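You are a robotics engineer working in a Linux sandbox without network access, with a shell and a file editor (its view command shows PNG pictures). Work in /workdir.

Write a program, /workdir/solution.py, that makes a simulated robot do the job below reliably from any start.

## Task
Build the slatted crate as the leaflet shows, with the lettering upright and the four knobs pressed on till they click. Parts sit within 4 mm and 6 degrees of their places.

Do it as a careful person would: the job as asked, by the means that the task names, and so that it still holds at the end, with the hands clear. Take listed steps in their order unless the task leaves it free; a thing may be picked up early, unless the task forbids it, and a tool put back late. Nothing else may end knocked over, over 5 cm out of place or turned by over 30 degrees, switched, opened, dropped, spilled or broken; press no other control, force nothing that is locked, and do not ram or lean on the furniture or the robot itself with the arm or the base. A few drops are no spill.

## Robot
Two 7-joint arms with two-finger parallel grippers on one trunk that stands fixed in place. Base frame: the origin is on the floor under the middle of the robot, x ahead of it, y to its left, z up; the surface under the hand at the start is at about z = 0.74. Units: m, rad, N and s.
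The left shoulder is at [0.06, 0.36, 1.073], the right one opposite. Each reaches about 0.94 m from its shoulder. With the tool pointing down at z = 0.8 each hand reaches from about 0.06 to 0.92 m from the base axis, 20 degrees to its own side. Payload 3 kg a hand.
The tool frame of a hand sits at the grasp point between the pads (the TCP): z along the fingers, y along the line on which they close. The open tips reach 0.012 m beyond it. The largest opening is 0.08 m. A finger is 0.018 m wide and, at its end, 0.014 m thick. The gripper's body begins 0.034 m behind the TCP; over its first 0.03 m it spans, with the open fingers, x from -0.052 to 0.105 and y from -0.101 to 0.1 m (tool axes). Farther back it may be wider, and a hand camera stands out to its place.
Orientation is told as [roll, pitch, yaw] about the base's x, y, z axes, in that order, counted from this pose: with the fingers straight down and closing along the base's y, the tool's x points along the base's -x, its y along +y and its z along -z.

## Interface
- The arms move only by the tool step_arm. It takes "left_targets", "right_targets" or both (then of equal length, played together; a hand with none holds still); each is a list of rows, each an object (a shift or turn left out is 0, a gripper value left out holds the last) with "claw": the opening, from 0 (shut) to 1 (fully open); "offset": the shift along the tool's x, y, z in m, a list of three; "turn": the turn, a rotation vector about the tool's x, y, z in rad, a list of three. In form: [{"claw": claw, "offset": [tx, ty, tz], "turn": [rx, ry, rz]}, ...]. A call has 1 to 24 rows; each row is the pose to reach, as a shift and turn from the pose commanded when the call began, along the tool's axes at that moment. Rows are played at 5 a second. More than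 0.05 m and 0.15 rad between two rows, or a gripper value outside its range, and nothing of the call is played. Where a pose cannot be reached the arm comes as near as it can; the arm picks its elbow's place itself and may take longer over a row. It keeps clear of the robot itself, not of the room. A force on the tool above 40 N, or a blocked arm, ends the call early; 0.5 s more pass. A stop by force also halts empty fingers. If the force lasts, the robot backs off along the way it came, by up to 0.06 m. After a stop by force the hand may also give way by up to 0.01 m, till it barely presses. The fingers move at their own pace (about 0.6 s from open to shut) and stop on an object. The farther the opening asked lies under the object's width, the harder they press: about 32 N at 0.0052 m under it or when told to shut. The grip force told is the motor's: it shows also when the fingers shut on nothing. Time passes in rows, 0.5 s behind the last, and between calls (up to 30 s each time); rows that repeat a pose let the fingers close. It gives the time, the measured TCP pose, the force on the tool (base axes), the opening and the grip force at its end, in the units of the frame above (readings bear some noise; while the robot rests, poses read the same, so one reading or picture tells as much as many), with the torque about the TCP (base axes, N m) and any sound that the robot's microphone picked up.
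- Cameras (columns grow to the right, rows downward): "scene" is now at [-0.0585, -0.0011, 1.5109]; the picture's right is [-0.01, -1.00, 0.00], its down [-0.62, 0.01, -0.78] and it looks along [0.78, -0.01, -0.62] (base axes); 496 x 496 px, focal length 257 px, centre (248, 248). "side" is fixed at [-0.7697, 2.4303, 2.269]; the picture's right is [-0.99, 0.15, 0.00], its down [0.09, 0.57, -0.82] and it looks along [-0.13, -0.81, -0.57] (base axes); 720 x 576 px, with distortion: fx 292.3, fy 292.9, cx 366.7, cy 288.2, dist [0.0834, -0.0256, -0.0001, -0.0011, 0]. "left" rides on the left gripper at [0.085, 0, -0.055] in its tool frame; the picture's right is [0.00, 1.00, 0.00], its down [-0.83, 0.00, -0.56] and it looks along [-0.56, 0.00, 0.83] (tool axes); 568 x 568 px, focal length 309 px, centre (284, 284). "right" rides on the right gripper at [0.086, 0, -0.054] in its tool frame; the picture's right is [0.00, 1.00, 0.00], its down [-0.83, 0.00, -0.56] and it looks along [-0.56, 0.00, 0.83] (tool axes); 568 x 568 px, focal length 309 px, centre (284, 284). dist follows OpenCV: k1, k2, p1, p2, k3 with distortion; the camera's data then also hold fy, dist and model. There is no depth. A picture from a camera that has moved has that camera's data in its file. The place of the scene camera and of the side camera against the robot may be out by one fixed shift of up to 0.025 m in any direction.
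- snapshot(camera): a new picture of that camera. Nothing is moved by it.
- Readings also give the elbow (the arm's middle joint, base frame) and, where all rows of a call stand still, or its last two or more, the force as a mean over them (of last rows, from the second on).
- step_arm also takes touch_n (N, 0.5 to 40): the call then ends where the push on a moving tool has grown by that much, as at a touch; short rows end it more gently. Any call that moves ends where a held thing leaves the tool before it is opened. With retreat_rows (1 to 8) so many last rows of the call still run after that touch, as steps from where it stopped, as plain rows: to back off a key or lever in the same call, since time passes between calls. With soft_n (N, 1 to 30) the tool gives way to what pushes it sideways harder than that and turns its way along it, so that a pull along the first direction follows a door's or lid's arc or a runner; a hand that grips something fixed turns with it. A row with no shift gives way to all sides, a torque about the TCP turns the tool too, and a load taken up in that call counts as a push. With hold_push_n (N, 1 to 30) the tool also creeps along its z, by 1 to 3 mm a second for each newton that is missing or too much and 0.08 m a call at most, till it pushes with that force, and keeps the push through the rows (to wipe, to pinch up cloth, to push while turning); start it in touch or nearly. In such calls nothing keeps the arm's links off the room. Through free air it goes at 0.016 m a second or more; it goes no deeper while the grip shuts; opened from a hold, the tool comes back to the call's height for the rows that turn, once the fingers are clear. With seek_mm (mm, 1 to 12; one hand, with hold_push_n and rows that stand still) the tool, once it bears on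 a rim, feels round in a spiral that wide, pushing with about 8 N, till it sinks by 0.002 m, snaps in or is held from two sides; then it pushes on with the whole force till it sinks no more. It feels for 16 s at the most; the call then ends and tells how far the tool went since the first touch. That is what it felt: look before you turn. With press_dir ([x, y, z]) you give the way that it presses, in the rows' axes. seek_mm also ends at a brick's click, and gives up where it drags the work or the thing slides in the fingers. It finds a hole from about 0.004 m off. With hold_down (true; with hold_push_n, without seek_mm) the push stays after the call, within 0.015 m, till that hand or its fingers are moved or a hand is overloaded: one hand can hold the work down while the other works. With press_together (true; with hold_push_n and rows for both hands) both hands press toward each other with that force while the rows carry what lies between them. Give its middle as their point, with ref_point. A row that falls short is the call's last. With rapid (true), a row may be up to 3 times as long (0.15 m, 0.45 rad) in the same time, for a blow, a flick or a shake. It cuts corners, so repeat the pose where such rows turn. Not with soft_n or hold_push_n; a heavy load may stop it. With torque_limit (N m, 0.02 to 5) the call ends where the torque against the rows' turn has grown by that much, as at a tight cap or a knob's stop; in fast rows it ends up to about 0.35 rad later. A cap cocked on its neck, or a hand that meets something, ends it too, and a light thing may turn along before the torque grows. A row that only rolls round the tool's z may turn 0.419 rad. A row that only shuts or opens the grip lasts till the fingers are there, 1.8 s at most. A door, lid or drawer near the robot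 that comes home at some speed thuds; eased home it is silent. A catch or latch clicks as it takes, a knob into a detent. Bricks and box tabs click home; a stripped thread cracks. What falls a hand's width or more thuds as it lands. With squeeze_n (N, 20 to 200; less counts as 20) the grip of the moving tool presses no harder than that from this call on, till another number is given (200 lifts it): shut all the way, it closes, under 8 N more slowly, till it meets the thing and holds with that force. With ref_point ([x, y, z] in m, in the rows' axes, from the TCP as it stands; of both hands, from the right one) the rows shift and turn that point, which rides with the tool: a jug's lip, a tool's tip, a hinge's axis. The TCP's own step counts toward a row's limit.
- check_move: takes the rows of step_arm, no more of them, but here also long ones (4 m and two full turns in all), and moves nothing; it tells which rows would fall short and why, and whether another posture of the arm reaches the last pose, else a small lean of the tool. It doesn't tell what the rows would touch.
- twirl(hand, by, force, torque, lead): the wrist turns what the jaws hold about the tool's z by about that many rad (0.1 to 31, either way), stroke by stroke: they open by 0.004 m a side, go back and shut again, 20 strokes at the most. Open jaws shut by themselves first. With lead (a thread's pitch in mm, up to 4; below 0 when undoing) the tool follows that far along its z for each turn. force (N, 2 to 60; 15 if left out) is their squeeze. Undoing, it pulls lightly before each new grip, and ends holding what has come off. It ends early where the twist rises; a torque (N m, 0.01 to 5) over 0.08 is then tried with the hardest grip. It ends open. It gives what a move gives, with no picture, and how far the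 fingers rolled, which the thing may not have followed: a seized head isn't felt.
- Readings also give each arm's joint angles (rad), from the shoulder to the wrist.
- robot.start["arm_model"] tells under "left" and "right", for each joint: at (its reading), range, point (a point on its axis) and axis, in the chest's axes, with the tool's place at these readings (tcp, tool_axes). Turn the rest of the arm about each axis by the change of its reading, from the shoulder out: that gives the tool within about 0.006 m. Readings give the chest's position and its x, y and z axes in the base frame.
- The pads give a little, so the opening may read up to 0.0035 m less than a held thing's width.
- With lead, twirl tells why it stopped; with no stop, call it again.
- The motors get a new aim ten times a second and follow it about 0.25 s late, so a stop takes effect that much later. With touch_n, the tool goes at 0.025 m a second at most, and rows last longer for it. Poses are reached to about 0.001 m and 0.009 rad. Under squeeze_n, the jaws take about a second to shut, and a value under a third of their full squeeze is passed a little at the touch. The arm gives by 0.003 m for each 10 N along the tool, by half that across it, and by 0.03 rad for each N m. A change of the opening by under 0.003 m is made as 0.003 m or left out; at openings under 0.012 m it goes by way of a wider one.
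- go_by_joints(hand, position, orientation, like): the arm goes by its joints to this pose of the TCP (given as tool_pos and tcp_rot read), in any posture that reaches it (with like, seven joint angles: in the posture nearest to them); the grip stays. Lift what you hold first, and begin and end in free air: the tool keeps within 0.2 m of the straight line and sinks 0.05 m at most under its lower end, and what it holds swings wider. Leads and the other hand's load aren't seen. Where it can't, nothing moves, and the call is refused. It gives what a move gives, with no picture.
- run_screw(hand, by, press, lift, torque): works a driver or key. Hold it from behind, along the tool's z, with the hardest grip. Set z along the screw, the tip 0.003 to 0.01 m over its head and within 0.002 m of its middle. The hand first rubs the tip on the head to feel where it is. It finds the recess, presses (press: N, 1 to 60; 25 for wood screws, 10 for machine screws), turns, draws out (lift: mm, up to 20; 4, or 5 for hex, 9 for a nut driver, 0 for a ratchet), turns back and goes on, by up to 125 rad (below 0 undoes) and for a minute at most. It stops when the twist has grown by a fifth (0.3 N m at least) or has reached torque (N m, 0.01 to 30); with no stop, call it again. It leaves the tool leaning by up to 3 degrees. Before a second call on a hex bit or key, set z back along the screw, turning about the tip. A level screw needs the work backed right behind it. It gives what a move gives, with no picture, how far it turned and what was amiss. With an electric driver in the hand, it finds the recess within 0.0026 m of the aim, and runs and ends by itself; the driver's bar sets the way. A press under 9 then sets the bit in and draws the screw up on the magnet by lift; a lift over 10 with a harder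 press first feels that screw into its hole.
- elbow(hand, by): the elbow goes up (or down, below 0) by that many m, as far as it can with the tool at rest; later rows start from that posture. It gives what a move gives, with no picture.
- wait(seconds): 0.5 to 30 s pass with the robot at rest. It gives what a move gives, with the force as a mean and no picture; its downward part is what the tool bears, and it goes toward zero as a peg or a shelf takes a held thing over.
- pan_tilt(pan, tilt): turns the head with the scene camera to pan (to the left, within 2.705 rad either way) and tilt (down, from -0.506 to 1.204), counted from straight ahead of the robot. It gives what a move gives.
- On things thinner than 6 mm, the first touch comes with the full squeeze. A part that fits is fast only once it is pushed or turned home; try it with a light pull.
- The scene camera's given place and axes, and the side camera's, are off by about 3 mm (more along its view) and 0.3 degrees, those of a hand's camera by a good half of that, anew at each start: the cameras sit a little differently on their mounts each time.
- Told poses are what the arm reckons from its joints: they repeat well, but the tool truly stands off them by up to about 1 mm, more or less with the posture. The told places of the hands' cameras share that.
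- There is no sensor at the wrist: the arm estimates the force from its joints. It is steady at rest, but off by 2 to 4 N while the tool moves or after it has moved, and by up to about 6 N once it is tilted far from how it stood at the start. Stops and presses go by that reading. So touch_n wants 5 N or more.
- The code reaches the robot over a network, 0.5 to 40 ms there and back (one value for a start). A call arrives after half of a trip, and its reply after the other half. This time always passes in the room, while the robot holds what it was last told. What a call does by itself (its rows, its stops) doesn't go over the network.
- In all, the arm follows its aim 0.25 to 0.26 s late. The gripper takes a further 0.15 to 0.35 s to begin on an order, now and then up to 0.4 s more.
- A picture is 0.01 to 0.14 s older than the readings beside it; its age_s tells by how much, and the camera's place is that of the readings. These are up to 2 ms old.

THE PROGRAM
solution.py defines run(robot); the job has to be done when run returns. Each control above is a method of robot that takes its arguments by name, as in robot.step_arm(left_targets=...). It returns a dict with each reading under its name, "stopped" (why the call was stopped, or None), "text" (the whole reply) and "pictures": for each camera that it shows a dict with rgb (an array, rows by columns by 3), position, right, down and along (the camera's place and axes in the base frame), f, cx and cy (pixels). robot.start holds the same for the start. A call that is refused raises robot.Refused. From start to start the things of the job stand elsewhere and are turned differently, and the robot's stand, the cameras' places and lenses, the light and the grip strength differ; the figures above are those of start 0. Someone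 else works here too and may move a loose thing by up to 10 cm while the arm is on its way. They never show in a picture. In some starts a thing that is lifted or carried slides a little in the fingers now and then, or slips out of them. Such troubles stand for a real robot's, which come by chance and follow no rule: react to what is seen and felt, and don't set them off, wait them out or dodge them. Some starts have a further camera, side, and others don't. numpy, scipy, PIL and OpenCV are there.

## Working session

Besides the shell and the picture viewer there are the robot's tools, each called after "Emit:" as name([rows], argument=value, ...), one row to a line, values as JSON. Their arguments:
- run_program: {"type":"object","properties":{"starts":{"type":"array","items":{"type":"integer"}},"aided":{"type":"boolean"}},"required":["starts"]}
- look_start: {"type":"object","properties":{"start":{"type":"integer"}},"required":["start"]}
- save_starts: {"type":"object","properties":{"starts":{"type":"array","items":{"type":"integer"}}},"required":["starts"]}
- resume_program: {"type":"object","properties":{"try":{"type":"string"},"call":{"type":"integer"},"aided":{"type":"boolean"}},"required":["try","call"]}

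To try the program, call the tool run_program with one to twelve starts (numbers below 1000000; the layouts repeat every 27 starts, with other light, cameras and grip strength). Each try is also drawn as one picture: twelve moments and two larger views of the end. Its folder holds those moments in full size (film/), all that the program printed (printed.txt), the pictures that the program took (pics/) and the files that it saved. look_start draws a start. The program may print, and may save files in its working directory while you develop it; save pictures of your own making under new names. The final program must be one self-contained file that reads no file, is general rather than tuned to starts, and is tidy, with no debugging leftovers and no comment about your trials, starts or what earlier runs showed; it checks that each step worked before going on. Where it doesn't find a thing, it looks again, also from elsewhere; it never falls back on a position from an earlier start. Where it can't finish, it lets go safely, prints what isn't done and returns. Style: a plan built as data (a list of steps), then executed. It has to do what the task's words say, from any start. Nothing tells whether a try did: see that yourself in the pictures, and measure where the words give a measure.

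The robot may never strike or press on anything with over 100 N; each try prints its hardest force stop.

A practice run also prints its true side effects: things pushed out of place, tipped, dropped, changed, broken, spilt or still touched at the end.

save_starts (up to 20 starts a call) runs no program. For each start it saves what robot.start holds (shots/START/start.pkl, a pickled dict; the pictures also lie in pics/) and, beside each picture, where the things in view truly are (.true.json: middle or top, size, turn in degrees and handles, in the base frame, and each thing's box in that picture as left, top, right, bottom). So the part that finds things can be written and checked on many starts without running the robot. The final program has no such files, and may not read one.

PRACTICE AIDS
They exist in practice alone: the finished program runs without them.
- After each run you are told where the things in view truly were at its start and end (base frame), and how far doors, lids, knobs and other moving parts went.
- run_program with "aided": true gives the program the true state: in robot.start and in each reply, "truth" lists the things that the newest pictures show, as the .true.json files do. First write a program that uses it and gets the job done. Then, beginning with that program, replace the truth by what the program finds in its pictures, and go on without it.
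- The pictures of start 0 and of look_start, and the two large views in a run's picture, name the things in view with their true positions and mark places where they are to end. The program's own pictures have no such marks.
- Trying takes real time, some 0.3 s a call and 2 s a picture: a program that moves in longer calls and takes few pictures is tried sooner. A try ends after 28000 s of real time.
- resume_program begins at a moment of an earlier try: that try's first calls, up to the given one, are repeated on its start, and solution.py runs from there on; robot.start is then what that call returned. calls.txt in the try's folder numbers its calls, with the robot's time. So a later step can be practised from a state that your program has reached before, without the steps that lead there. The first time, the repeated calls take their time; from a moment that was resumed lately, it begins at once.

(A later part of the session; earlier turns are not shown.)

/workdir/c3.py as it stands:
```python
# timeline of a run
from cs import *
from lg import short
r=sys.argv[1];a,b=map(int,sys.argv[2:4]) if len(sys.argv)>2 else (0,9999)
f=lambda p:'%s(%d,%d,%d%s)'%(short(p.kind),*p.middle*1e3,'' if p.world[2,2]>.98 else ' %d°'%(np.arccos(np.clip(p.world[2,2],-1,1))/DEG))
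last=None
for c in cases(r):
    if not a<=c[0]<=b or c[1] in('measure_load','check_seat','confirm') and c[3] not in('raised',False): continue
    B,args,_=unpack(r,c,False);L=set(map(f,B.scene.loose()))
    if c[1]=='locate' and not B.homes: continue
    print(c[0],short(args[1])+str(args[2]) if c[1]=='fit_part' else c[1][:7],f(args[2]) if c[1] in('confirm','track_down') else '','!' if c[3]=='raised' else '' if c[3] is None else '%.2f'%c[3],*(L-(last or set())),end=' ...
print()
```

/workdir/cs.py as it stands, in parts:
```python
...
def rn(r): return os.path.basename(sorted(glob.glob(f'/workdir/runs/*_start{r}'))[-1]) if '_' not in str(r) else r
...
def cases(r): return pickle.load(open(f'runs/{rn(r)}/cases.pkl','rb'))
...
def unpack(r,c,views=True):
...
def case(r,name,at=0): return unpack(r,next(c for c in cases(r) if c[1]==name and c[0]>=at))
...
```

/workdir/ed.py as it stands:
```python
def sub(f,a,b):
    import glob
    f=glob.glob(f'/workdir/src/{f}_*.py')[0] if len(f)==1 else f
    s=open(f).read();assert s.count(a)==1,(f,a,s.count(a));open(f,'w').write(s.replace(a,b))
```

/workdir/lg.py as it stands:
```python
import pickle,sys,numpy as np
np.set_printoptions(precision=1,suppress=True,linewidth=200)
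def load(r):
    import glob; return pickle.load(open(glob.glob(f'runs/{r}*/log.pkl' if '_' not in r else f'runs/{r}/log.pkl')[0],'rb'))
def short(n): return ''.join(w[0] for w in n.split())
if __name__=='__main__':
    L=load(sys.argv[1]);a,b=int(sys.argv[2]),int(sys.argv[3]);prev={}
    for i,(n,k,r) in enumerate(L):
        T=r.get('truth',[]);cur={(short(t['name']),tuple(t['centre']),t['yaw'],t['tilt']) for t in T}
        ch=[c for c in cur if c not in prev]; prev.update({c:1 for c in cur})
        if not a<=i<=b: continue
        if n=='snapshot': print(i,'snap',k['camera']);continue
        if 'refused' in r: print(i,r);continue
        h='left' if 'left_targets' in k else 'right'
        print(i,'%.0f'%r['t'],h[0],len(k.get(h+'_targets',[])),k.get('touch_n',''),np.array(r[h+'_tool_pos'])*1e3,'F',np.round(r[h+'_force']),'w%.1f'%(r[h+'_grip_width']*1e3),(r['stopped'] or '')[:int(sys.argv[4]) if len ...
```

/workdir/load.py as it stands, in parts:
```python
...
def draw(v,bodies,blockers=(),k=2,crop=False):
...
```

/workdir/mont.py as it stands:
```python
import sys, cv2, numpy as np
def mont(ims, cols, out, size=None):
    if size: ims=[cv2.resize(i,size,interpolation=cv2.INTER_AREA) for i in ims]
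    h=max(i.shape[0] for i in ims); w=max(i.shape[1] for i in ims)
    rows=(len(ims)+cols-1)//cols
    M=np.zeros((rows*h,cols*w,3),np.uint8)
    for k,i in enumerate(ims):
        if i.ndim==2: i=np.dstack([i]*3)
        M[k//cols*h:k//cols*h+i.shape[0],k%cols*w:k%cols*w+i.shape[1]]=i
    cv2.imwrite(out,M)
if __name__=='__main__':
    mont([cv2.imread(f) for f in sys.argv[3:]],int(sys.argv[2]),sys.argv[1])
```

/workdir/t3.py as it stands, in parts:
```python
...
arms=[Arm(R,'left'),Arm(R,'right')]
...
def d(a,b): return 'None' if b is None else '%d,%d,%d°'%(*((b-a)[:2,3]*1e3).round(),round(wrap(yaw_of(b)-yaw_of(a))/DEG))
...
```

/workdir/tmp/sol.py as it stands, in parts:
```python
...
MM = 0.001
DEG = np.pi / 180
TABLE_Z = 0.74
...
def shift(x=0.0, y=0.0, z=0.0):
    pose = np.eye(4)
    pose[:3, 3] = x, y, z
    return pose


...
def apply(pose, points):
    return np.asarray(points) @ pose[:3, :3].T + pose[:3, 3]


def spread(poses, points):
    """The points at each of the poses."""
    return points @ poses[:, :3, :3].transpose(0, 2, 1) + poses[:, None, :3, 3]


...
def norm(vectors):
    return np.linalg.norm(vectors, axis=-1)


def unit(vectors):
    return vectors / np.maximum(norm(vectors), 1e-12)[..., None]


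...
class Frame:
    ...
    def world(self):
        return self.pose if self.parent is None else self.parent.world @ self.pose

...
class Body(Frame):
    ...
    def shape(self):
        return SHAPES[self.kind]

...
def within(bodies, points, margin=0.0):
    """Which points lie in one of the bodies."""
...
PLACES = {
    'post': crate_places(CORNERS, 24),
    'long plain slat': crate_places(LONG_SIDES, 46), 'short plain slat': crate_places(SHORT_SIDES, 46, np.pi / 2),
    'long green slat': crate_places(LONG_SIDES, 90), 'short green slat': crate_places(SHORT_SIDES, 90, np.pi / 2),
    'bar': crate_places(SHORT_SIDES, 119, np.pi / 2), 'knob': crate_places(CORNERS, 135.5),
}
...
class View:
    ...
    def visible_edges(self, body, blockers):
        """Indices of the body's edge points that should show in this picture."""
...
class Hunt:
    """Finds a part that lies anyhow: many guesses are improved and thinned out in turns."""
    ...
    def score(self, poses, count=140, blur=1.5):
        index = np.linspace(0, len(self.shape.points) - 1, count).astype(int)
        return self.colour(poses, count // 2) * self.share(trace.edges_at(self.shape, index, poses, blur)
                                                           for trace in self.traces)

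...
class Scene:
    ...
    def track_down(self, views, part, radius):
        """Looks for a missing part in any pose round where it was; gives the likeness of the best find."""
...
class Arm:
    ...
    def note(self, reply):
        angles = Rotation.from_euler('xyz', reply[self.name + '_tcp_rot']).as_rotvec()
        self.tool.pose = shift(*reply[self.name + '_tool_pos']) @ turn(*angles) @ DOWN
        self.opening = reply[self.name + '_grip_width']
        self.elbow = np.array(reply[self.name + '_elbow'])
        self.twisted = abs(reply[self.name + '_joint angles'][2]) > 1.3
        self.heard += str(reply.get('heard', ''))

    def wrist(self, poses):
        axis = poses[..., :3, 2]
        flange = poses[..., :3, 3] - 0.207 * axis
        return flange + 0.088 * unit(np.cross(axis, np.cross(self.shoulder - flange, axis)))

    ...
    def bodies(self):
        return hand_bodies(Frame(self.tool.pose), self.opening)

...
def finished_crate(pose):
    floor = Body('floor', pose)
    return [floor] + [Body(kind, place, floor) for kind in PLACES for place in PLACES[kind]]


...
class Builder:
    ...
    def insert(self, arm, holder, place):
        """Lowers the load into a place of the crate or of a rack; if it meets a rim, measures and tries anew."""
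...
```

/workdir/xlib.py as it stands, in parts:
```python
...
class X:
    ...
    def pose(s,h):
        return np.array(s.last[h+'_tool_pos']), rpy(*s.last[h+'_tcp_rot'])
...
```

Emit:
run_program(starts=[94,101,82,83])

```text
start 94: the program ran to its end; ended at 210 s after 111 calls; force stops 0; side effects: none; picture: runs/020_start94/film.png
truly, at the start (base frame, m): slatted crate floor middle [0.715, 0.019, 0.752], turned -92.0 degrees; corner post middle [0.79, -0.215, 0.81], turned -87.0 degrees; corner post middle [0.794, -0.281, 0.81], turned -87.0 degrees; corner post middle [0.797, -0.347, 0.81], turned -87.0 degrees; corner post middle [0.801, -0.413, 0.81], turned -87.0 degrees; long plain slat middle [0.581, 0.353, 0.766], turned -96.0 degrees; long plain slat middle [0.619, 0.35, 0.766], turned -96.0 degrees; long green slat middle [0.657, 0.346, 0.766], turned -96.0 degrees; long green slat middle [0.695, 0.342, 0.766], turned -96.0 degrees; short plain slat middle [0.815, 0.364, 0.766], turned -74.0 degrees; short plain slat middle [0.852, 0.375, 0.766], turned -74.0 degrees; short green slat middle [0.888, 0.386, 0.766], turned -74.0 degrees; short green slat middle [0.925, 0.397, 0.766], turned -74.0 degrees; carrying bar middle [0.536, 0.009, 0.746], turned -84.0 degrees; carrying bar middle [0.681, -0.239, 0.746], turned -109.0 degrees; post knob middle [0.581, -0.312, 0.75], turned -64.0 degrees
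truly, at the end (base frame, m): slatted crate floor middle [0.715, 0.019, 0.752], turned -92.0 degrees; corner post middle [0.77, -0.245, 0.81], turned -80.0 degrees; corner post middle [0.782, -0.31, 0.81], turned -80.0 degrees; corner post middle [0.793, -0.375, 0.81], turned -79.0 degrees; corner post middle [0.806, -0.44, 0.81], turned -71.0 degrees; long plain slat middle [0.581, 0.353, 0.766], turned -96.0 degrees; long plain slat middle [0.619, 0.35, 0.766], turned -96.0 degrees; long green slat middle [0.657, 0.346, 0.766], turned -96.0 degrees; long green slat middle [0.695, 0.342, 0.766], turned -96.0 degrees; short plain slat middle [0.815, 0.364, 0.766], turned -74.0 degrees; short plain slat middle [0.852, 0.375, 0.766], turned -74.0 degrees; short green slat middle [0.888, 0.386, 0.766], turned -74.0 degrees; short green slat middle [0.925, 0.397, 0.766], turned -74.0 degrees; carrying bar middle [0.723, 0.574, 0.746], turned -30.0 degrees; carrying bar middle [0.681, -0.239, 0.746], turned -109.0 degrees; post knob middle [0.581, -0.312, 0.75], turned -64.0 degrees
fit post 1: the post rack did not follow the hand
fit post 1: the post rack did not follow the hand
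fit post 1: the post rack did not follow the hand
fit post 1: the post rack did not follow the hand
fit post 1: the post rack did not follow the hand
fit post 1: the post rack did not follow the hand
Not done: fit post 1, pull the crate within reach, fit post 2, fit post 3, push far parts into the open, fit post 4, fit long plain slat 1, fit long plain slat 2, fit short plain slat 1, fit short plain slat 2, fit long green slat 1, fit long green slat 2, fit short green slat 1, fit short green slat 2, fit bar 1, fit bar 2, fit knob 1, fit knob 2, fit knob 3, fit knob 4, put the racks back

start 101: the program ran to its end; ended at 1138 s after 496 calls; force stops 0; side effects: none; picture: runs/020_start101/film.png
truly, at the start (base frame, m): slatted crate floor middle [0.713, 0.023, 0.752], turned -89.0 degrees; corner post middle [0.796, -0.166, 0.81], turned -90.0 degrees; corner post middle [0.796, -0.232, 0.81], turned -90.0 degrees; corner post middle [0.796, -0.298, 0.81], turned -90.0 degrees; corner post middle [0.796, -0.364, 0.81], turned -90.0 degrees; long plain slat middle [0.568, 0.37, 0.766], turned -83.0 degrees; long plain slat middle [0.606, 0.375, 0.766], turned -83.0 degrees; long green slat middle [0.643, 0.38, 0.766], turned -83.0 degrees; long green slat middle [0.681, 0.385, 0.766], turned -83.0 degrees; short plain slat middle [0.756, 0.343, 0.766], turned -76.0 degrees; short plain slat middle [0.793, 0.353, 0.766], turned -76.0 degrees; short green slat middle [0.829, 0.362, 0.766], turned -76.0 degrees; short green slat middle [0.866, 0.371, 0.766], turned -76.0 degrees; carrying bar middle [0.656, -0.444, 0.746], turned 166.0 degrees; carrying bar middle [0.708, -0.262, 0.746], turned 81.0 degrees; post knob middle [0.615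, -0.251, 0.75], turned 135.0 degrees
truly, at the end (base frame, m): slatted crate floor middle [0.637, -0.017, 0.752], turned -83.0 degrees; corner post middle [0.579, -0.133, 0.81], turned -83.0 degrees; corner post middle [0.552, 0.081, 0.81], turned -83.0 degrees; corner post middle [0.724, -0.115, 0.81], turned -83.0 degrees; corner post middle [0.696, 0.1, 0.81], turned 6.0 degrees; long plain slat middle [0.71, -0.007, 0.786], turned -83.0 degrees; long plain slat middle [0.565, -0.026, 0.786], turned 97.0 degrees; long green slat middle [0.565, -0.026, 0.83], turned -83.0 degrees; long green slat middle [0.71, -0.008, 0.83], turned -83.0 degrees; short plain slat middle [0.65, -0.124, 0.786], turned -173.0 degrees; short plain slat middle [0.624, 0.091, 0.786], turned 7.0 degrees; short green slat middle [0.652, -0.124, 0.83], turned -173.0 degrees; short green slat middle [0.624, 0.091, 0.83], turned 7.0 degrees; carrying bar middle [0.651, -0.124, 0.859], turned -173.0 degrees; carrying bar middle [0.623, 0.09, 0.859], turned 7.0 degrees; post knob middle [0.552, 0.081, 0.876], turned 140.0 degrees
fit post 1: the post rack did not follow the hand
fit short plain slat 2: the short plain slat slipped out of the fingers
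fit knob 4: the floor is not where it was
The crate is built.

start 82: the program ran to its end; ended at 856 s after 388 calls; force stops 0; side effects: none; picture: runs/020_start82/film.png
truly, at the start (base frame, m): slatted crate floor middle [0.653, 0.123, 0.752], turned 80.0 degrees; corner post middle [0.796, -0.066, 0.81], turned -90.0 degrees; corner post middle [0.796, -0.132, 0.81], turned -90.0 degrees; corner post middle [0.796, -0.198, 0.81], turned -90.0 degrees; corner post middle [0.796, -0.264, 0.81], turned -90.0 degrees; long plain slat middle [0.574, 0.454, 0.766], turned -97.0 degrees; long plain slat middle [0.612, 0.45, 0.766], turned -97.0 degrees; long green slat middle [0.65, 0.445, 0.766], turned -97.0 degrees; long green slat middle [0.688, 0.44, 0.766], turned -97.0 degrees; short plain slat middle [0.789, 0.481, 0.766], turned -104.0 degrees; short plain slat middle [0.825, 0.471, 0.766], turned -104.0 degrees; short green slat middle [0.862, 0.462, 0.766], turned -104.0 degrees; short green slat middle [0.899, 0.452, 0.766], turned -104.0 degrees; carrying bar middle [0.654, -0.324, 0.746], turned 84.0 degrees; carrying bar middle [0.853, -0.371, 0.746], turned 165.0 degrees; post knob middle [0.733, -0.141, 0.75], turned 79.0 degrees
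truly, at the end (base frame, m): slatted crate floor middle [0.619, 0.018, 0.752], turned 92.0 degrees; corner post middle [0.689, 0.128, 0.81], turned -88.0 degrees; corner post middle [0.695, -0.088, 0.81], turned -88.0 degrees; corner post middle [0.549, -0.091, 0.81], turned -89.0 degrees; corner post middle [0.543, 0.125, 0.81], turned -88.0 degrees; long plain slat middle [0.547, 0.016, 0.786], turned -89.0 degrees; long plain slat middle [0.693, 0.02, 0.786], turned -89.0 degrees; long green slat middle [0.547, 0.017, 0.83], turned -89.0 degrees; long green slat middle [0.692, 0.02, 0.83], turned -88.0 degrees; short plain slat middle [0.621, -0.09, 0.786], turned 1.0 degrees; short plain slat middle [0.616, 0.126, 0.786], turned 1.0 degrees; short green slat middle [0.622, -0.09, 0.83], turned 1.0 degrees; short green slat middle [0.617, 0.127, 0.83], turned -179.0 degrees; carrying bar middle [0.657, -0.324, 0.753], turned 76.0 degrees; carrying bar middle [0.623, -0.089, 0.859], turned -178.0 degrees; post knob middle [0.733, -0.141, 0.75], turned 79.0 degrees
fit bar 1: the bar slipped out of the fingers
fit bar 1: the right hand met something on its way
fit bar 2: the right hand met something on its way
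fit bar 2: no bar is within reach
fit bar 2: no bar is within reach
fit bar 2: no bar is within reach
fit bar 2: no bar is within reach
fit bar 2: no bar is within reach
Not done: fit bar 2, fit knob 1, fit knob 2, fit knob 3, fit knob 4, put the racks back

start 83: the program ran to its end; ended at 968 s after 443 calls; force stops 0; side effects: none; picture: runs/020_start83/film.png
truly, at the start (base frame, m): slatted crate floor middle [0.716, 0.139, 0.752], turned -84.0 degrees; corner post middle [0.796, -0.116, 0.81], turned -90.0 degrees; corner post middle [0.796, -0.182, 0.81], turned -90.0 degrees; corner post middle [0.796, -0.248, 0.81], turned -90.0 degrees; corner post middle [0.796, -0.314, 0.81], turned -90.0 degrees; long plain slat middle [0.586, 0.419, 0.766], turned -85.0 degrees; long plain slat middle [0.623, 0.423, 0.766], turned -85.0 degrees; long green slat middle [0.661, 0.426, 0.766], turned -85.0 degrees; long green slat middle [0.699, 0.429, 0.766], turned -85.0 degrees; short plain slat middle [0.824, 0.449, 0.766], turned -102.0 degrees; short plain slat middle [0.861, 0.44, 0.766], turned -102.0 degrees; short green slat middle [0.898, 0.432, 0.766], turned -102.0 degrees; short green slat middle [0.935, 0.424, 0.766], turned -102.0 degrees; carrying bar middle [0.579, -0.266, 0.746], turned 46.0 degrees; carrying bar middle [0.714, -0.148, 0.746], turned -102.0 degrees; post knob middle [0.561, 0.05, 0.75], turned -112.0 degrees
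truly, at the end (base frame, m): slatted crate floor middle [0.655, 0.043, 0.752], turned -69.0 degrees; corner post middle [0.627, -0.084, 0.81], turned -69.0 degrees; corner post middle [0.548, 0.117, 0.81], turned -69.0 degrees; corner post middle [0.763, -0.031, 0.81], turned -158.0 degrees; corner post middle [0.683, 0.17, 0.81], turned -68.0 degrees; long plain slat middle [0.588, 0.016, 0.786], turned -68.0 degrees; long plain slat middle [0.723, 0.07, 0.786], turned -69.0 degrees; long green slat middle [0.587, 0.017, 0.83], turned -69.0 degrees; long green slat middle [0.723, 0.069, 0.83], turned -69.0 degrees; short plain slat middle [0.616, 0.144, 0.786], turned 22.0 degrees; short plain slat middle [0.696, -0.057, 0.786], turned 22.0 degrees; short green slat middle [0.695, -0.057, 0.83], turned -159.0 degrees; short green slat middle [0.616, 0.143, 0.83], turned -159.0 degrees; carrying bar middle [0.616, -0.179, 0.746], turned 48.0 degrees; carrying bar middle [0.695, -0.058, 0.859], turned -159.0 degrees; post knob middle [0.599, -0.326, 0.75], turned -143.0 degrees
fit post 1: the post rack did not follow the hand
fit short plain slat 2: the short plain slat slipped out of the fingers
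fit bar 1: the bar is not where it was
fit bar 1: the right hand met something on its way
fit bar 2: no bar is within reach
fit bar 2: no bar is within reach
fit bar 2: no bar is within reach
fit bar 2: no bar is within reach
fit bar 2: no bar is within reach
fit bar 2: no bar is within reach
Not done: fit bar 2, fit knob 1, fit knob 2, fit knob 3, fit knob 4, put the racks back
```

```bash
cd /workdir && for r in 101 82 83; do python c3.py $r; done; cat > st.py <<'E'
# unexpected stops
from cs import *
for r in sys.argv[1:]:
    L=lg.load(rn(r))
    for i,(n,k,R) in enumerate(L):
        if n=='step_arm' and (R.get('stopped') and ('touch_n' not in k or 'left the' in R['stopped']) or 'refused' in R):
            h='left' if 'left_targets' in k else 'right';print(r,i,h[0],len(k[h+'_targets']),np.round(np.array(R[h+'_tool_pos'])*1e3),np.round(np.array(R[h+'_tcp_rot'])/DEG),R['stopped'][:150])
E
python st.py 101 82 83
```

```text
18 make_ro   b(708,-262,746) b(655,-444,745) k(614,-251,750) k(550,83,750) k(562,-241,750) k(900,-219,750) | 31 p1  ! k(573,175,750) | 41 recover   | 43 p1   | 59 make_ro   | 71 p2   | 88 p3   | 163 p4   k(935,-285,750) | 174 lps1   | 194 lps2   | 213 sps1   | 241 sps2  ! | 249 recover   | 262 track_d sps(732,342,860) 0.93 | 262 sps2   sps(729,355,772) | 281 lgs1   | 299 lgs2   | 317 sgs1   | 335 sgs2   | 353 b1   | 371 b2   | 388 k1   | 404 k2   | 420 k3   | 437 k4  ! | 465 measure  ! | 465 confirm f(638,-16,750) 0.00 | 465 locate  0.00 | 483 locate  1.00 | 483 recover   | 485 k4   | 494 finish   | 
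18 make_ro   b(653,-323,745) k(719,-268,750) k(729,-323,750) k(732,-140,750) b(852,-370,746) k(638,-144,750) | 18 p1   | 34 make_ro   | 47 p2   | 65 p3   | 84 p4   | 102 lps1   | 122 lps2   | 141 sps1   | 170 sps2   | 189 lgs1   | 207 lgs2   | 225 sgs1   | 245 sgs2   | 263 b1  ! | 271 recover  ! | 282 recover   | 284 b1   | 300 b2  ! | 311 track_d b(746,146,740) 0.35 | 328 track_d b(746,146,740) 0.85 | 335 recover   | 337 b2  ! | 349 track_d b(746,146,740) 0.59 | 369 track_d b(746,146,740) 0.63 | 379 track_d b(788,-171,766 72°) 0.42 | 379 recover   b(602,125,776 77°) | 381 b2  ! | 381 recover   | 383 b2  ! | 383 recover   | 385 b2  ! | 385 recover   | 387 b2  ! | 
18 make_ro   b(713,-148,745) k(741,-410,750) k(560,50,750) b(578,-266,746) k(922,-205,750) k(629,-61,750) | 61 p1  ! b(798,623,746) k(598,-326,750) k(548,-201,750) | 72 recover   | 74 p1   | 90 make_ro   | 103 p2   | 120 p3   | 158 p4   k(829,-151,750) | 185 lps1   | 204 lps2   | 223 sps1   | 253 sps2  ! | 263 recover   | 277 track_d sps(776,512,885) 0.87 | 277 sps2   sps(746,479,772) | 296 lgs1   | 314 lgs2   | 332 sgs1   | 351 sgs2   | 382 b1  ! | 385 confirm b(578,-266,746) 0.00 | 385 recover  ! | 395 recover   | 397 b1   | 415 b2  ! | 431 track_d b(748,98,740) 0.68 | 431 recover   b(716,63,773 58°) | 433 b2  ! | 433 recover   | 435 b2  ! | 435 recover   | 437 b2  ! | 437 recover   | 439 b2  ! | 439 recover   | 441 b2  ! | 
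101 249 l 24 [726. 368. 868.] [  0.  10. -76.] stopped in row 4 (left hand): the held thing left the tool; the commanded pose is now the measured one
82 271 r 24 [ 654. -323.  842.] [-0. -0. 84.] stopped in row 4 (right hand): the held thing left the tool; the commanded pose is now the measured one
82 282 r 24 [ 596. -390.  874.] [ -0. -21.  48.] stopped in row 13 (right hand): the arm was blocked (forearm on something outside); the commanded pose is now the measured one
82 335 r 24 [ 594. -385.  857.] [  0. -21.  46.] stopped in row 13 (right hand): the arm was blocked (forearm on something outside); the commanded pose is now the measured one
83 263 l 21 [759. 493. 893.] [-0. 10. 48.] stopped in row 5 (left hand): the held thing left the tool; the commanded pose is now the measured one
83 395 r 19 [ 564. -382.  850.] [  1. -28.  81.] stopped in row 15 (right hand): the arm was blocked; the commanded pose is now the measured one
```

```bash
cd /workdir && python - <<'E'
from cs import *
for r,I in(('82',range(272,284)),('83',range(386,397))):
    L=lg.load(rn(r))
    for i in I:
        n,k,R=L[i]
        if n=='step_arm' and 'right_targets' in k: print(i,np.round(np.array(R['right_tool_pos'])*1e3),np.round(np.array(R['right_tcp_rot'])/DEG),np.round(np.array(R['right_elbow'])*1e3),np.round(R['right_joint angles'],1),np.round(R['right_force']))
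    print(L[0][2]['arm_model']['right']['range'])
    print(L[I[-2]][2]['pictures'].keys())
E
ls runs/020_start82/ runs/020_start82/film | tr '\n' ' '; ls runs/020_start82/pics | wc -l
```

```text
273 [ 654. -323.  843.] [-0. -0. 84.] [ 278. -344. 1316.] [ 0.1  0.5 -0.   2.1  0.   0.6 -1.4] [ 0. -1.  0.]
274 [ 654. -323.  843.] [-0. -0. 84.] [ 278. -344. 1316.] [ 0.1  0.5 -0.   2.1  0.   0.6 -1.4] [ 0. -1.  0.]
275 [ 654. -334.  914.] [ 11.  17. -56.] [ 249. -343. 1339.] [ 0.2  0.4 -0.2  2.   0.6  0.9  0.6] [ 0.  1. -0.]
276 [ 654. -336.  932.] [ -0.  25. -90.] [ 245. -346. 1342.] [ 0.2  0.4 -0.3  2.   0.7  1.   1.1] [ 0.  1. -0.]
278 [ 556. -153.  908.] [  0. -30. -60.] [ 177. -254. 1359.] [ 1.   0.3 -0.5  2.2 -0.6  0.7  2. ] [-0.  0. -0.]
280 [ 531. -323.  874.] [  0. -30.  -0.] [ 201. -391. 1366.] [-0.4  0.2  0.3  2.4 -2.2  0.   2.1] [0. 1. 0.]
282 [ 596. -390.  874.] [ -0. -21.  48.] [ 181. -574. 1287.] [-1.4  0.7  1.2  2.4 -0.8  0.4 -0.5] [ 0.  0. -1.]
[[-2.86234, 2.86234], [-1.72788, 1.72788], [-2.86234, 2.86234], [0.10472, 3.03687], [-2.86234, 2.86234], [-0.57596, 3.12414], [-3.64774, 2.07694]]
dict_keys([])
387 [ 579. -266.  791.] [-0. -0. 46.] [ 257. -257. 1313.] [ 0.6  0.5 -0.4  2.3  0.4  0.4 -0.9] [0. 1. 1.]
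388 [ 579. -280.  907.] [  0.  25. -90.] [ 201. -302. 1362.] [ 0.7  0.3 -0.7  2.3  0.9  0.8  1. ] [-0. -0.  1.]
389 [ 579. -280.  907.] [  0.  25. -90.] [ 201. -302. 1362.] [ 0.7  0.3 -0.7  2.3  0.9  0.8  1. ] [0. 1. 1.]
391 [ 471. -205.  850.] [  0. -30. -30.] [  89. -160. 1330.] [ 1.8  0.5 -1.2  2.8  0.2 -0.   1.1] [ 0.  1. -0.]
393 [ 472. -328.  850.] [ -0. -30.  30.] [ 224. -356. 1355.] [ 0.3  0.3 -0.6  2.8 -1.1 -0.6  0.4] [-1.  2. -2.]
395 [ 564. -382.  850.] [  1. -28.  81.] [ 153. -647. 1197.] [-1.5  1.1  1.3  2.3 -0.9  0.7 -1.1] [-1.  1.  0.]
[[-2.86234, 2.86234], [-1.72788, 1.72788], [-2.86234, 2.86234], [0.10472, 3.03687], [-2.86234, 2.86234], [-0.57596, 3.12414], [-3.64774, 2.07694]]
dict_keys([])
runs/020_start82/: calls.txt cases.pkl film film.png log.pkl pics printed.txt solution.py  runs/020_start82/film: 00_0s.png 01_31s.png 02_88s.png 03_120s.png 04_156s.png 05_196s.png 06_270s.png 07_359s.png 08_443s.png 09_552s.png 10_722s.png 11_856s.png 240
```

```bash
cd /workdir && python - <<'E'
from cs import *
from t3 import arms
a=arms[1]
def q6(a,P):
    back=a.shoulder-a.wrist(P);span=norm(back);x,y,z=back@P[:3,:3]
    return np.arccos(-z/span)-np.arccos(np.clip((span ** 2 + 0.3928 ** 2 - 0.3266 ** 2) / (2 * 0.3928 * span), -1, 1)) - 0.21
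D=[]
for f in glob.glob('runs/0[12]*/log.pkl'):
    L=pickle.load(open(f,'rb'))
    if not isinstance(L[0],tuple): continue
    for n,k,R in L:
        for a in arms:
            if n=='step_arm' and a.name+'_targets' in k and 'refused' not in R:
                a.note(R);w=a.wrist(a.tool.pose);d=unit((w-a.shoulder)[:2]);e=(a.elbow-a.shoulder)[:2]
                D.append((q6(a,a.tool.pose),R[a.name+'_joint angles'][5],abs(d[0]*e[1]-d[1]*e[0]),a.side*a.elbow[1]))
D=np.array(D)
for lo in np.arange(-.4,1.2,.15):
    m=(D[:,0]>=lo)&(D[:,0]<lo+.15)
    if m.any(): print('%.2f'%lo,m.sum(),np.percentile(D[m,2],[50,90,100]),D[m,3].max())
E
ls runs/020_start82/pics/000* runs/020_start83/pics/000* | grep png; python -c "
from mont import mont;import cv2,glob
mont([cv2.imread(f) for f in ['runs/020_start82/film/09_552s.png','start0/pics/000_side.png']],2,'tmp/a.png',(640,512))"
```

```text
-0.40 17 [0.1 0.1 0.1] 0.4121
-0.25 13 [0.  0.1 0.1] 0.4471
-0.10 61 [0.  0.1 0.2] 0.4549
0.05 126 [0.  0.1 0.1] 0.433
0.20 223 [0.  0.1 0.2] 0.5749
0.35 744 [0.  0.1 0.2] 0.496
0.50 763 [0.  0.1 0.3] 0.6471
0.65 1060 [0.  0.1 0.2] 0.6
0.80 1928 [0.  0.1 0.2] 0.519
0.95 1868 [0.  0.1 0.3] 0.6109
1.10 425 [0.  0.1 0.2] 0.5551
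runs/020_start82/pics/000_left.png
runs/020_start82/pics/000_right.png
runs/020_start82/pics/000_scene.png
runs/020_start82/pics/000_side.png
runs/020_start83/pics/000_left.png
runs/020_start83/pics/000_right.png
runs/020_start83/pics/000_scene.png
runs/020_start83/pics/000_side.png
```

View /workdir/tmp/a.png

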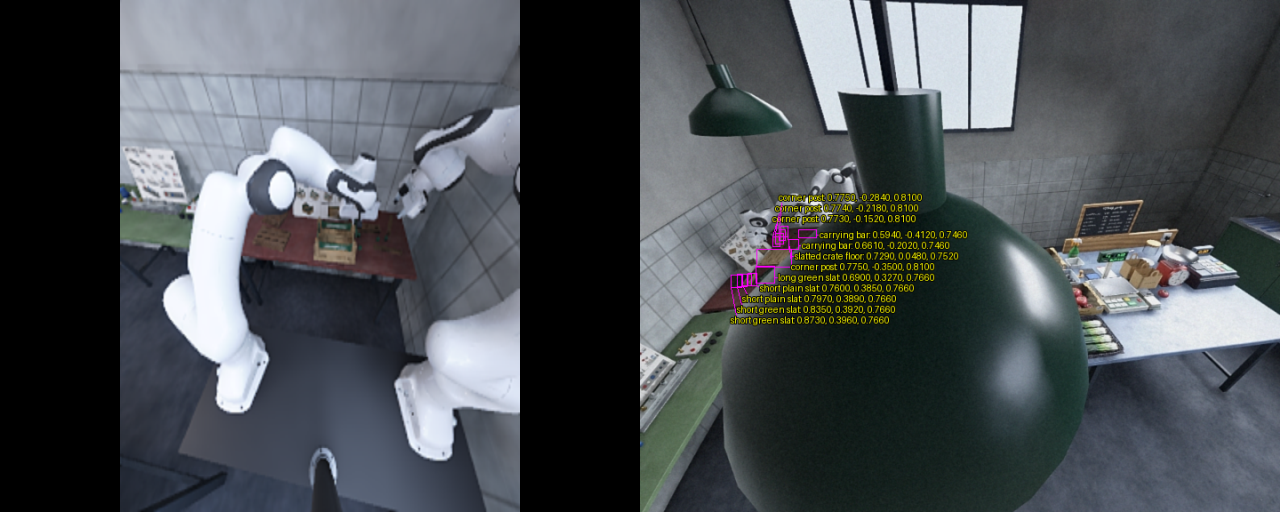

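```bash
cd /workdir && cat > tmp/k.py <<'E'
import sys;sys.path.insert(0,'/workdir')
from cs import *
from t3 import arms
def q6(a,P):
    back=a.shoulder-a.wrist(P);span=norm(back);x,y,z=back@P[:3,:3]
    return np.arccos(-z/span)-np.arccos(np.clip((span ** 2 + 0.3928 ** 2 - 0.3266 ** 2) / (2 * 0.3928 * span), -1, 1)) - 0.21
for f in sorted(glob.glob('runs/0[12]*/log.pkl')):
    L=pickle.load(open(f,'rb'));prev={}
    if not isinstance(L[0],tuple): continue
    for i,(n,k,R) in enumerate(L):
        for a in arms:
            if n=='step_arm' and a.name+'_targets' in k and 'refused' not in R:
                a.note(R);w=a.wrist(a.tool.pose);d=unit((w-a.shoulder)[:2]);e=(a.elbow-a.shoulder)[:2];sw=(d[0]*e[1]-d[1]*e[0])*a.side
                s='%s %s q%.2f sw%.2f'%((a.tool.pose[:3,3]*100).round().astype(int),(np.array(R[a.name+'_tcp_rot'])/DEG).round().astype(int),q6(a,a.tool.pose),sw)
                if abs(sw)>.11 and abs(prev.get(a,(0,''))[0])<=.11: print(f[5:16],i,a.name[0],prev.get(a,(0,''))[1],'->',s,np.round(R[a.name+'_joint angles'],1)[[0,1,2,4,6]])
                prev[a]=sw,s
E
python tmp/k.py | tr -s ' ' | tail -32
```

```text
013_start8/ 290 r [58 -8 97] [ 0 0 11] q0.87 sw-0.05 -> [ 47 -41 105] [ 0 0 34] q0.99 sw0.15 [ 0.8 -0.6 -0.9 -0.5 -0.3]
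013_start8/ 299 l [58 8 97] [ 0 0 -11] q0.88 sw-0.09 -> [ 47 41 105] [ 0 0 -34] q1.00 sw0.19 [ 1. -0.7 -1. -0.6 -0.2]
013_start8/ 310 r [58 -8 97] [ 0 0 12] q0.87 sw-0.08 -> [ 47 -41 105] [ 0 0 34] q1.00 sw0.18 [ 1. -0.7 -1. -0.6 -0.2]
013_start8/ 313 l [ 58 33 105] [ 0 -7 0] q0.84 sw0.08 -> [ 73 48 104] [ 0 0 -90] q1.17 sw0.13 [ 2.1 -0.8 -2. -0.7 -1.3]
014_start0/ 73 r [ 44 -16 90] [ 0 -32 45] q-0.27 sw0.09 -> [ 77 -22 89] [ 0 0 90] q0.97 sw0.12 [ 2.7 -1. -2.2 -0.8 -1. ]
014_start4/ 42 r [ 47 -41 105] [ 0 0 35] q1.00 sw0.01 -> [ 45 -16 90] [ 0 -32 45] q-0.26 sw-0.14 [-0.9 -0.4 1.5 1.8 -1.8]
014_start5/ 95 l [60 35 95] [ 0 -32 -60] q0.40 sw-0.03 -> [60 34 82] [ 0 18 -93] q0.53 sw-0.12 [ 0.9 0.6 -0.8 0.2 -1.6]
014_start5/ 150 l [61 17 92] [0 0 5] q0.73 sw-0.10 -> [61 17 82] [0 0 5] q0.54 sw-0.12 [ 1.1 0.6 -0.7 0.7 -0. ]
014_start5/ 238 l [64 -4 87] [0 0 5] q0.88 sw-0.08 -> [ 47 41 105] [ 0 0 -34] q1.00 sw0.16 [ 0.9 -0.6 -0.9 -0.5 -0.3]
014_start5/ 245 r [ 62 -17 78] [ 0 0 90] q0.50 sw-0.09 -> [65 -4 90] [0 0 5] q0.87 sw-0.11 [ 1.2 0.8 -0.8 0.6 0. ]
014_start5/ 269 r [62 17 89] [0 0 5] q1.12 sw-0.06 -> [ 64 -47 82] [ 0 0 60] q0.56 sw-0.11 [ 0.5 0.7 -0.7 0.7 -1.7]
017_start45 559 l [ 66 50 102] [ 0 0 -29] q1.02 sw-0.10 -> [ 58 33 105] [ 0 -7 0] q0.85 sw-0.11 [ 1.9 0.4 -1.9 0.5 -0.3]
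017_start46 517 l [72 11 90] [ 0 10 -30] q1.22 sw-0.07 -> [67 5 92] [ 0 -5 30] q0.83 sw-0.11 [ 1.2 0.7 -0.8 0.6 0.7]
017_start46 521 l [ 58 33 105] [ 0 -7 0] q0.84 sw0.08 -> [ 73 48 104] [ 0 0 -90] q1.16 sw0.13 [ 2.1 -0.8 -2. -0.7 -1.3]
017_start46 829 r [54 9 91] [ 0 -4 64] q0.76 sw0.09 -> [ 62 -17 80] [ 0 -26 90] q0.39 sw0.15 [-0.6 0.8 0.8 -0.3 -1.3]
018_start50 329 r [ 72 -34 93] [ 0 25 -90] q0.91 sw-0.11 -> [ 69 -27 92] [ 0 -5 -60] q0.77 sw-0.13 [ 1. 0.7 -0.9 0.6 0.8]
018_start67 263 r [ 66 -50 102] [ 0 0 29] q1.02 sw-0.10 -> [ 48 -19 102] [ 0 -32 60] q0.32 sw0.12 [ 1.1 -0.5 -0.8 0.1 -0.9]
018_start67 329 r [ 63 -10 100] [ 0 -32 90] q0.69 sw-0.05 -> [ 67 -26 80] [ 0 0 71] q0.59 sw-0.12 [ 0.8 0.8 -0.7 0.7 -1.5]
018_start67 384 r [ 74 -10 91] [ 0 -1 41] q0.97 sw-0.10 -> [ 61 -23 80] [ 0 0 61] q0.49 sw-0.12 [ 0.9 0.6 -0.7 0.7 -1.3]
018_start67 400 r [ 60 -13 90] [ 0 -2 41] q0.67 sw-0.11 -> [ 60 -13 88] [ 0 -2 41] q0.62 sw-0.11 [ 1.2 0.5 -0.8 0.6 -0.7]
018_start67 409 r [ 55 -14 81] [ 0 -26 30] q-0.27 sw-0.10 -> [ 55 -14 76] [ 0 -26 29] q-0.37 sw-0.12 [ 1.1 0.7 -0.5 2.1 -1.8]
018_start67 487 r [ 58 -33 105] [ 0 -7 0] q0.84 sw0.07 -> [ 73 -48 104] [ 0 0 90] q1.16 sw0.13 [ 2.1 -0.7 -2. -0.7 -1.4]
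020_start10 259 l [67 45 87] [ 0 -30 -60] q0.49 sw0.04 -> [63 28 87] [ 0 -30 30] q0.05 sw-0.14 [ 1.2 0.6 -0.9 0.4 0.6]
020_start10 448 r [ 94 -28 79] [ 0 45 -180] q0.07 sw-0.01 -> [ 75 -34 81] [ 1 42 129] q0.26 sw-0.17 [ 0.9 1.1 -0.9 0.2 -1.9]
020_start82 282 r [ 53 -32 87] [ 0 -30 0] q-0.32 sw0.04 -> [ 60 -39 87] [ 0 -21 48] q0.27 sw0.19 [-1.4 0.7 1.2 -0.8 -0.5]
020_start82 296 r [62 -9 90] [ 0 -10 2] q0.54 sw0.11 -> [62 -9 87] [ 0 -10 2] q0.47 sw0.11 [-0.3 0.6 0.7 -0.8 1. ]
020_start82 323 r [ 58 -33 105] [ 0 -7 0] q0.84 sw-0.09 -> [ 73 -48 104] [ 0 0 90] q1.16 sw0.12 [-1. 0.7 1.1 -0.6 -1.4]
020_start82 335 r [ 53 -32 86] [ 0 -30 0] q-0.37 sw0.07 -> [ 59 -38 86] [ 0 -21 46] q0.21 sw0.19 [-1.3 0.7 1.1 -0.9 -0.3]
020_start82 378 r [ 63 -17 89] [ 0 -30 0] q-0.05 sw-0.04 -> [ 79 -30 87] [ 0 -30 90] q0.94 sw0.12 [-0.6 1.1 0.9 -0.3 -1.5]
020_start83 276 l [67 45 87] [ 0 -30 30] q-0.03 sw-0.09 -> [78 39 87] [ 0 -30 90] q0.94 sw-0.14 [ 0.8 1.2 -1.1 0.5 1.4]
020_start83 391 r [ 58 -28 91] [ 0 25 -90] q0.60 sw-0.06 -> [ 47 -20 85] [ 0 -30 -30] q-0.01 sw-0.16 [ 1.8 0.5 -1.2 0.2 1.1]
020_start83 395 r [ 47 -33 85] [ 0 -30 30] q-0.35 sw-0.00 -> [ 56 -38 85] [ 1 -28 81] q0.52 sw0.26 [-1.5 1.1 1.3 -0.9 -1.1]
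```

```bash
cd /workdir && cat dr.py | head -40; python - <<'E'
from ed import sub
sub('a','''    """At which of the poses a part would be sunk in the table, or mostly in other bodies."""
    points = spread(poses, shape.core[np.linspace(0, len(shape.core) - 1, 24).astype(int)])
    return (points[..., 2].min(1) < TABLE_Z - 2.5 * MM) | (within(bodies, points).mean(1) > 0.45)
''','''    """At which of the poses a part would be sunk in the table or in other bodies, more than their holes allow."""
    points = spread(poses, shape.core[np.linspace(0, len(shape.core) - 1, 40).astype(int)])
    sunk = sum(within([body], points).mean(1) / (0.17 if body.kind in PLACES else 0.45) for body in bodies)
    return (points[..., 2].min(1) < TABLE_Z - 2.5 * MM) | (sunk > 1)
''')
E
cat > c8.py <<'E'
from cs import *
ims=[]
for k in PLACES:
    C=finished_crate(shift(.6,0,TABLE_Z));o=[]
    for b in [x for x in C if x.kind==k]:
        s=b.shape;P=apply(b.world,s.core[np.linspace(0,len(s.core)-1,40).astype(int)]);o.append(sum(within([x],P).mean()/(.17 if x.kind in PLACES else .45) for x in C if x is not b))
    if len(sys.argv)<2: print(k,max(o))
for r in sys.argv[1:]:
    for c in cases(r):
        if c[1]=='track_down':
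            B,(S,V,p,rad),_=unpack(r,c);q=p.middle;t=time.time();L=S.track_down(V,p,rad);H=Hunt(V,p.shape,S.bodies);print(r,c[0],p.kind,len(V),rad,'%.2f -> %.2f H%.2f'%(c[3],L,H.score(p.world[None])[0]),(p.middle*1e3).round(),'%.2f t%d'%(p.world[2,2],time.time()-t),flush=True)
E
python c8.py; export OMP_NUM_THREADS=1 OPENBLAS_NUM_THREADS=1 KEEP=1; timeout 200 python c8.py 82 > tmp/o1 & timeout 200 python c8.py 83 101 50 > tmp/o2; wait; cat tmp/o1 tmp/o2
```

```text
from load import *
def drops():
    return [dict(d,run=f[5:15]) for f in sorted(glob.glob('runs/*/drops.pkl')) for d in pickle.load(open(f,'rb'))]
def setup(d):
    S=Scene();S.table=Table(*d['table']);S.bodies=[Body(k,p) for k,p,_ in d['bodies']]
    for b,(_,_,i) in zip(S.bodies,d['bodies']): b.parent=None if i is None else S.bodies[i]
    V=[View(p,Frame(t),Frame(m),[Body(k,w) for k,w in h]) for p,t,m,h in d['views']]
    return S,V
if __name__=='__main__':
    D=drops();ims=[]
    for n,d in enumerate(D):
        p=min(d['views'],key=lambda v:v[0]['along'][2])[0];im=np.ascontiguousarray(p['rgb'][::-1,::-1,::-1]);cv2.putText(im,f"{n} {d['kind']}",(5,40),0,1.3,(0,0,255),3);ims.append(im)
    mont(ims,6,'tmp/a.png',(300,300))
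post 0.5522875816993463
long plain slat 0.0
short plain slat 0.0
long green slat 0.0
short green slat 0.0
bar 0.29411764705882354
knob 0.8823529411764705
82 311 bar 5 0.15 0.35 -> 0.27 H0.18 [863.  19. 780.] 0.33 t6
82 328 bar 8 0.6 0.85 -> 0.59 H0.23 [ 787. -158.  768.] 0.67 t8
82 349 bar 5 0.15 0.59 -> 0.28 H0.15 [860.  21. 781.] 0.36 t6
82 369 bar 8 0.6 0.63 -> 0.83 H0.31 [ 656. -323.  753.] 0.01 t8
82 379 bar 5 0.15 0.42 -> 0.49 H0.16 [ 784. -166.  765.] 0.85 t5
83 277 short plain slat 5 0.15 0.87 -> 0.87 H0.30 [747. 479. 772.] 0.99 t6
83 431 bar 5 0.15 0.68 -> 0.68 H0.49 [909. 238. 948.] 0.95 t6
101 262 short plain slat 5 0.15 0.93 -> 0.93 H0.32 [730. 356. 773.] 0.99 t6
50 336 bar 5 0.15 0.84 -> 0.84 H0.53 [ 720. -329.  746.] 1.00 t6
```

```bash
cd /workdir && cat > c9.py <<'E'
from cs import *
ims=[]
for a in sys.argv[1:]:
    r,at=a.split(':');B,(S,V,p,rad),_=case(r,'track_down',int(at));L=S.track_down(V,p,rad);print(a,L,p.middle)
    V=sorted(V,key=lambda v:-len(v.visible_edges(p,S.bodies)))[:3];ims+=[draw(v,[p],S.bodies) for v in V]
mont(ims,3,'tmp/a.png',(480,480))
E
python c9.py 83:431 82:328
```

```text
83:431 0.6787158548600404 [0.9 0.2 0.9]
82:328 0.5937041470586928 [ 0.8 -0.2  0.8]
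```

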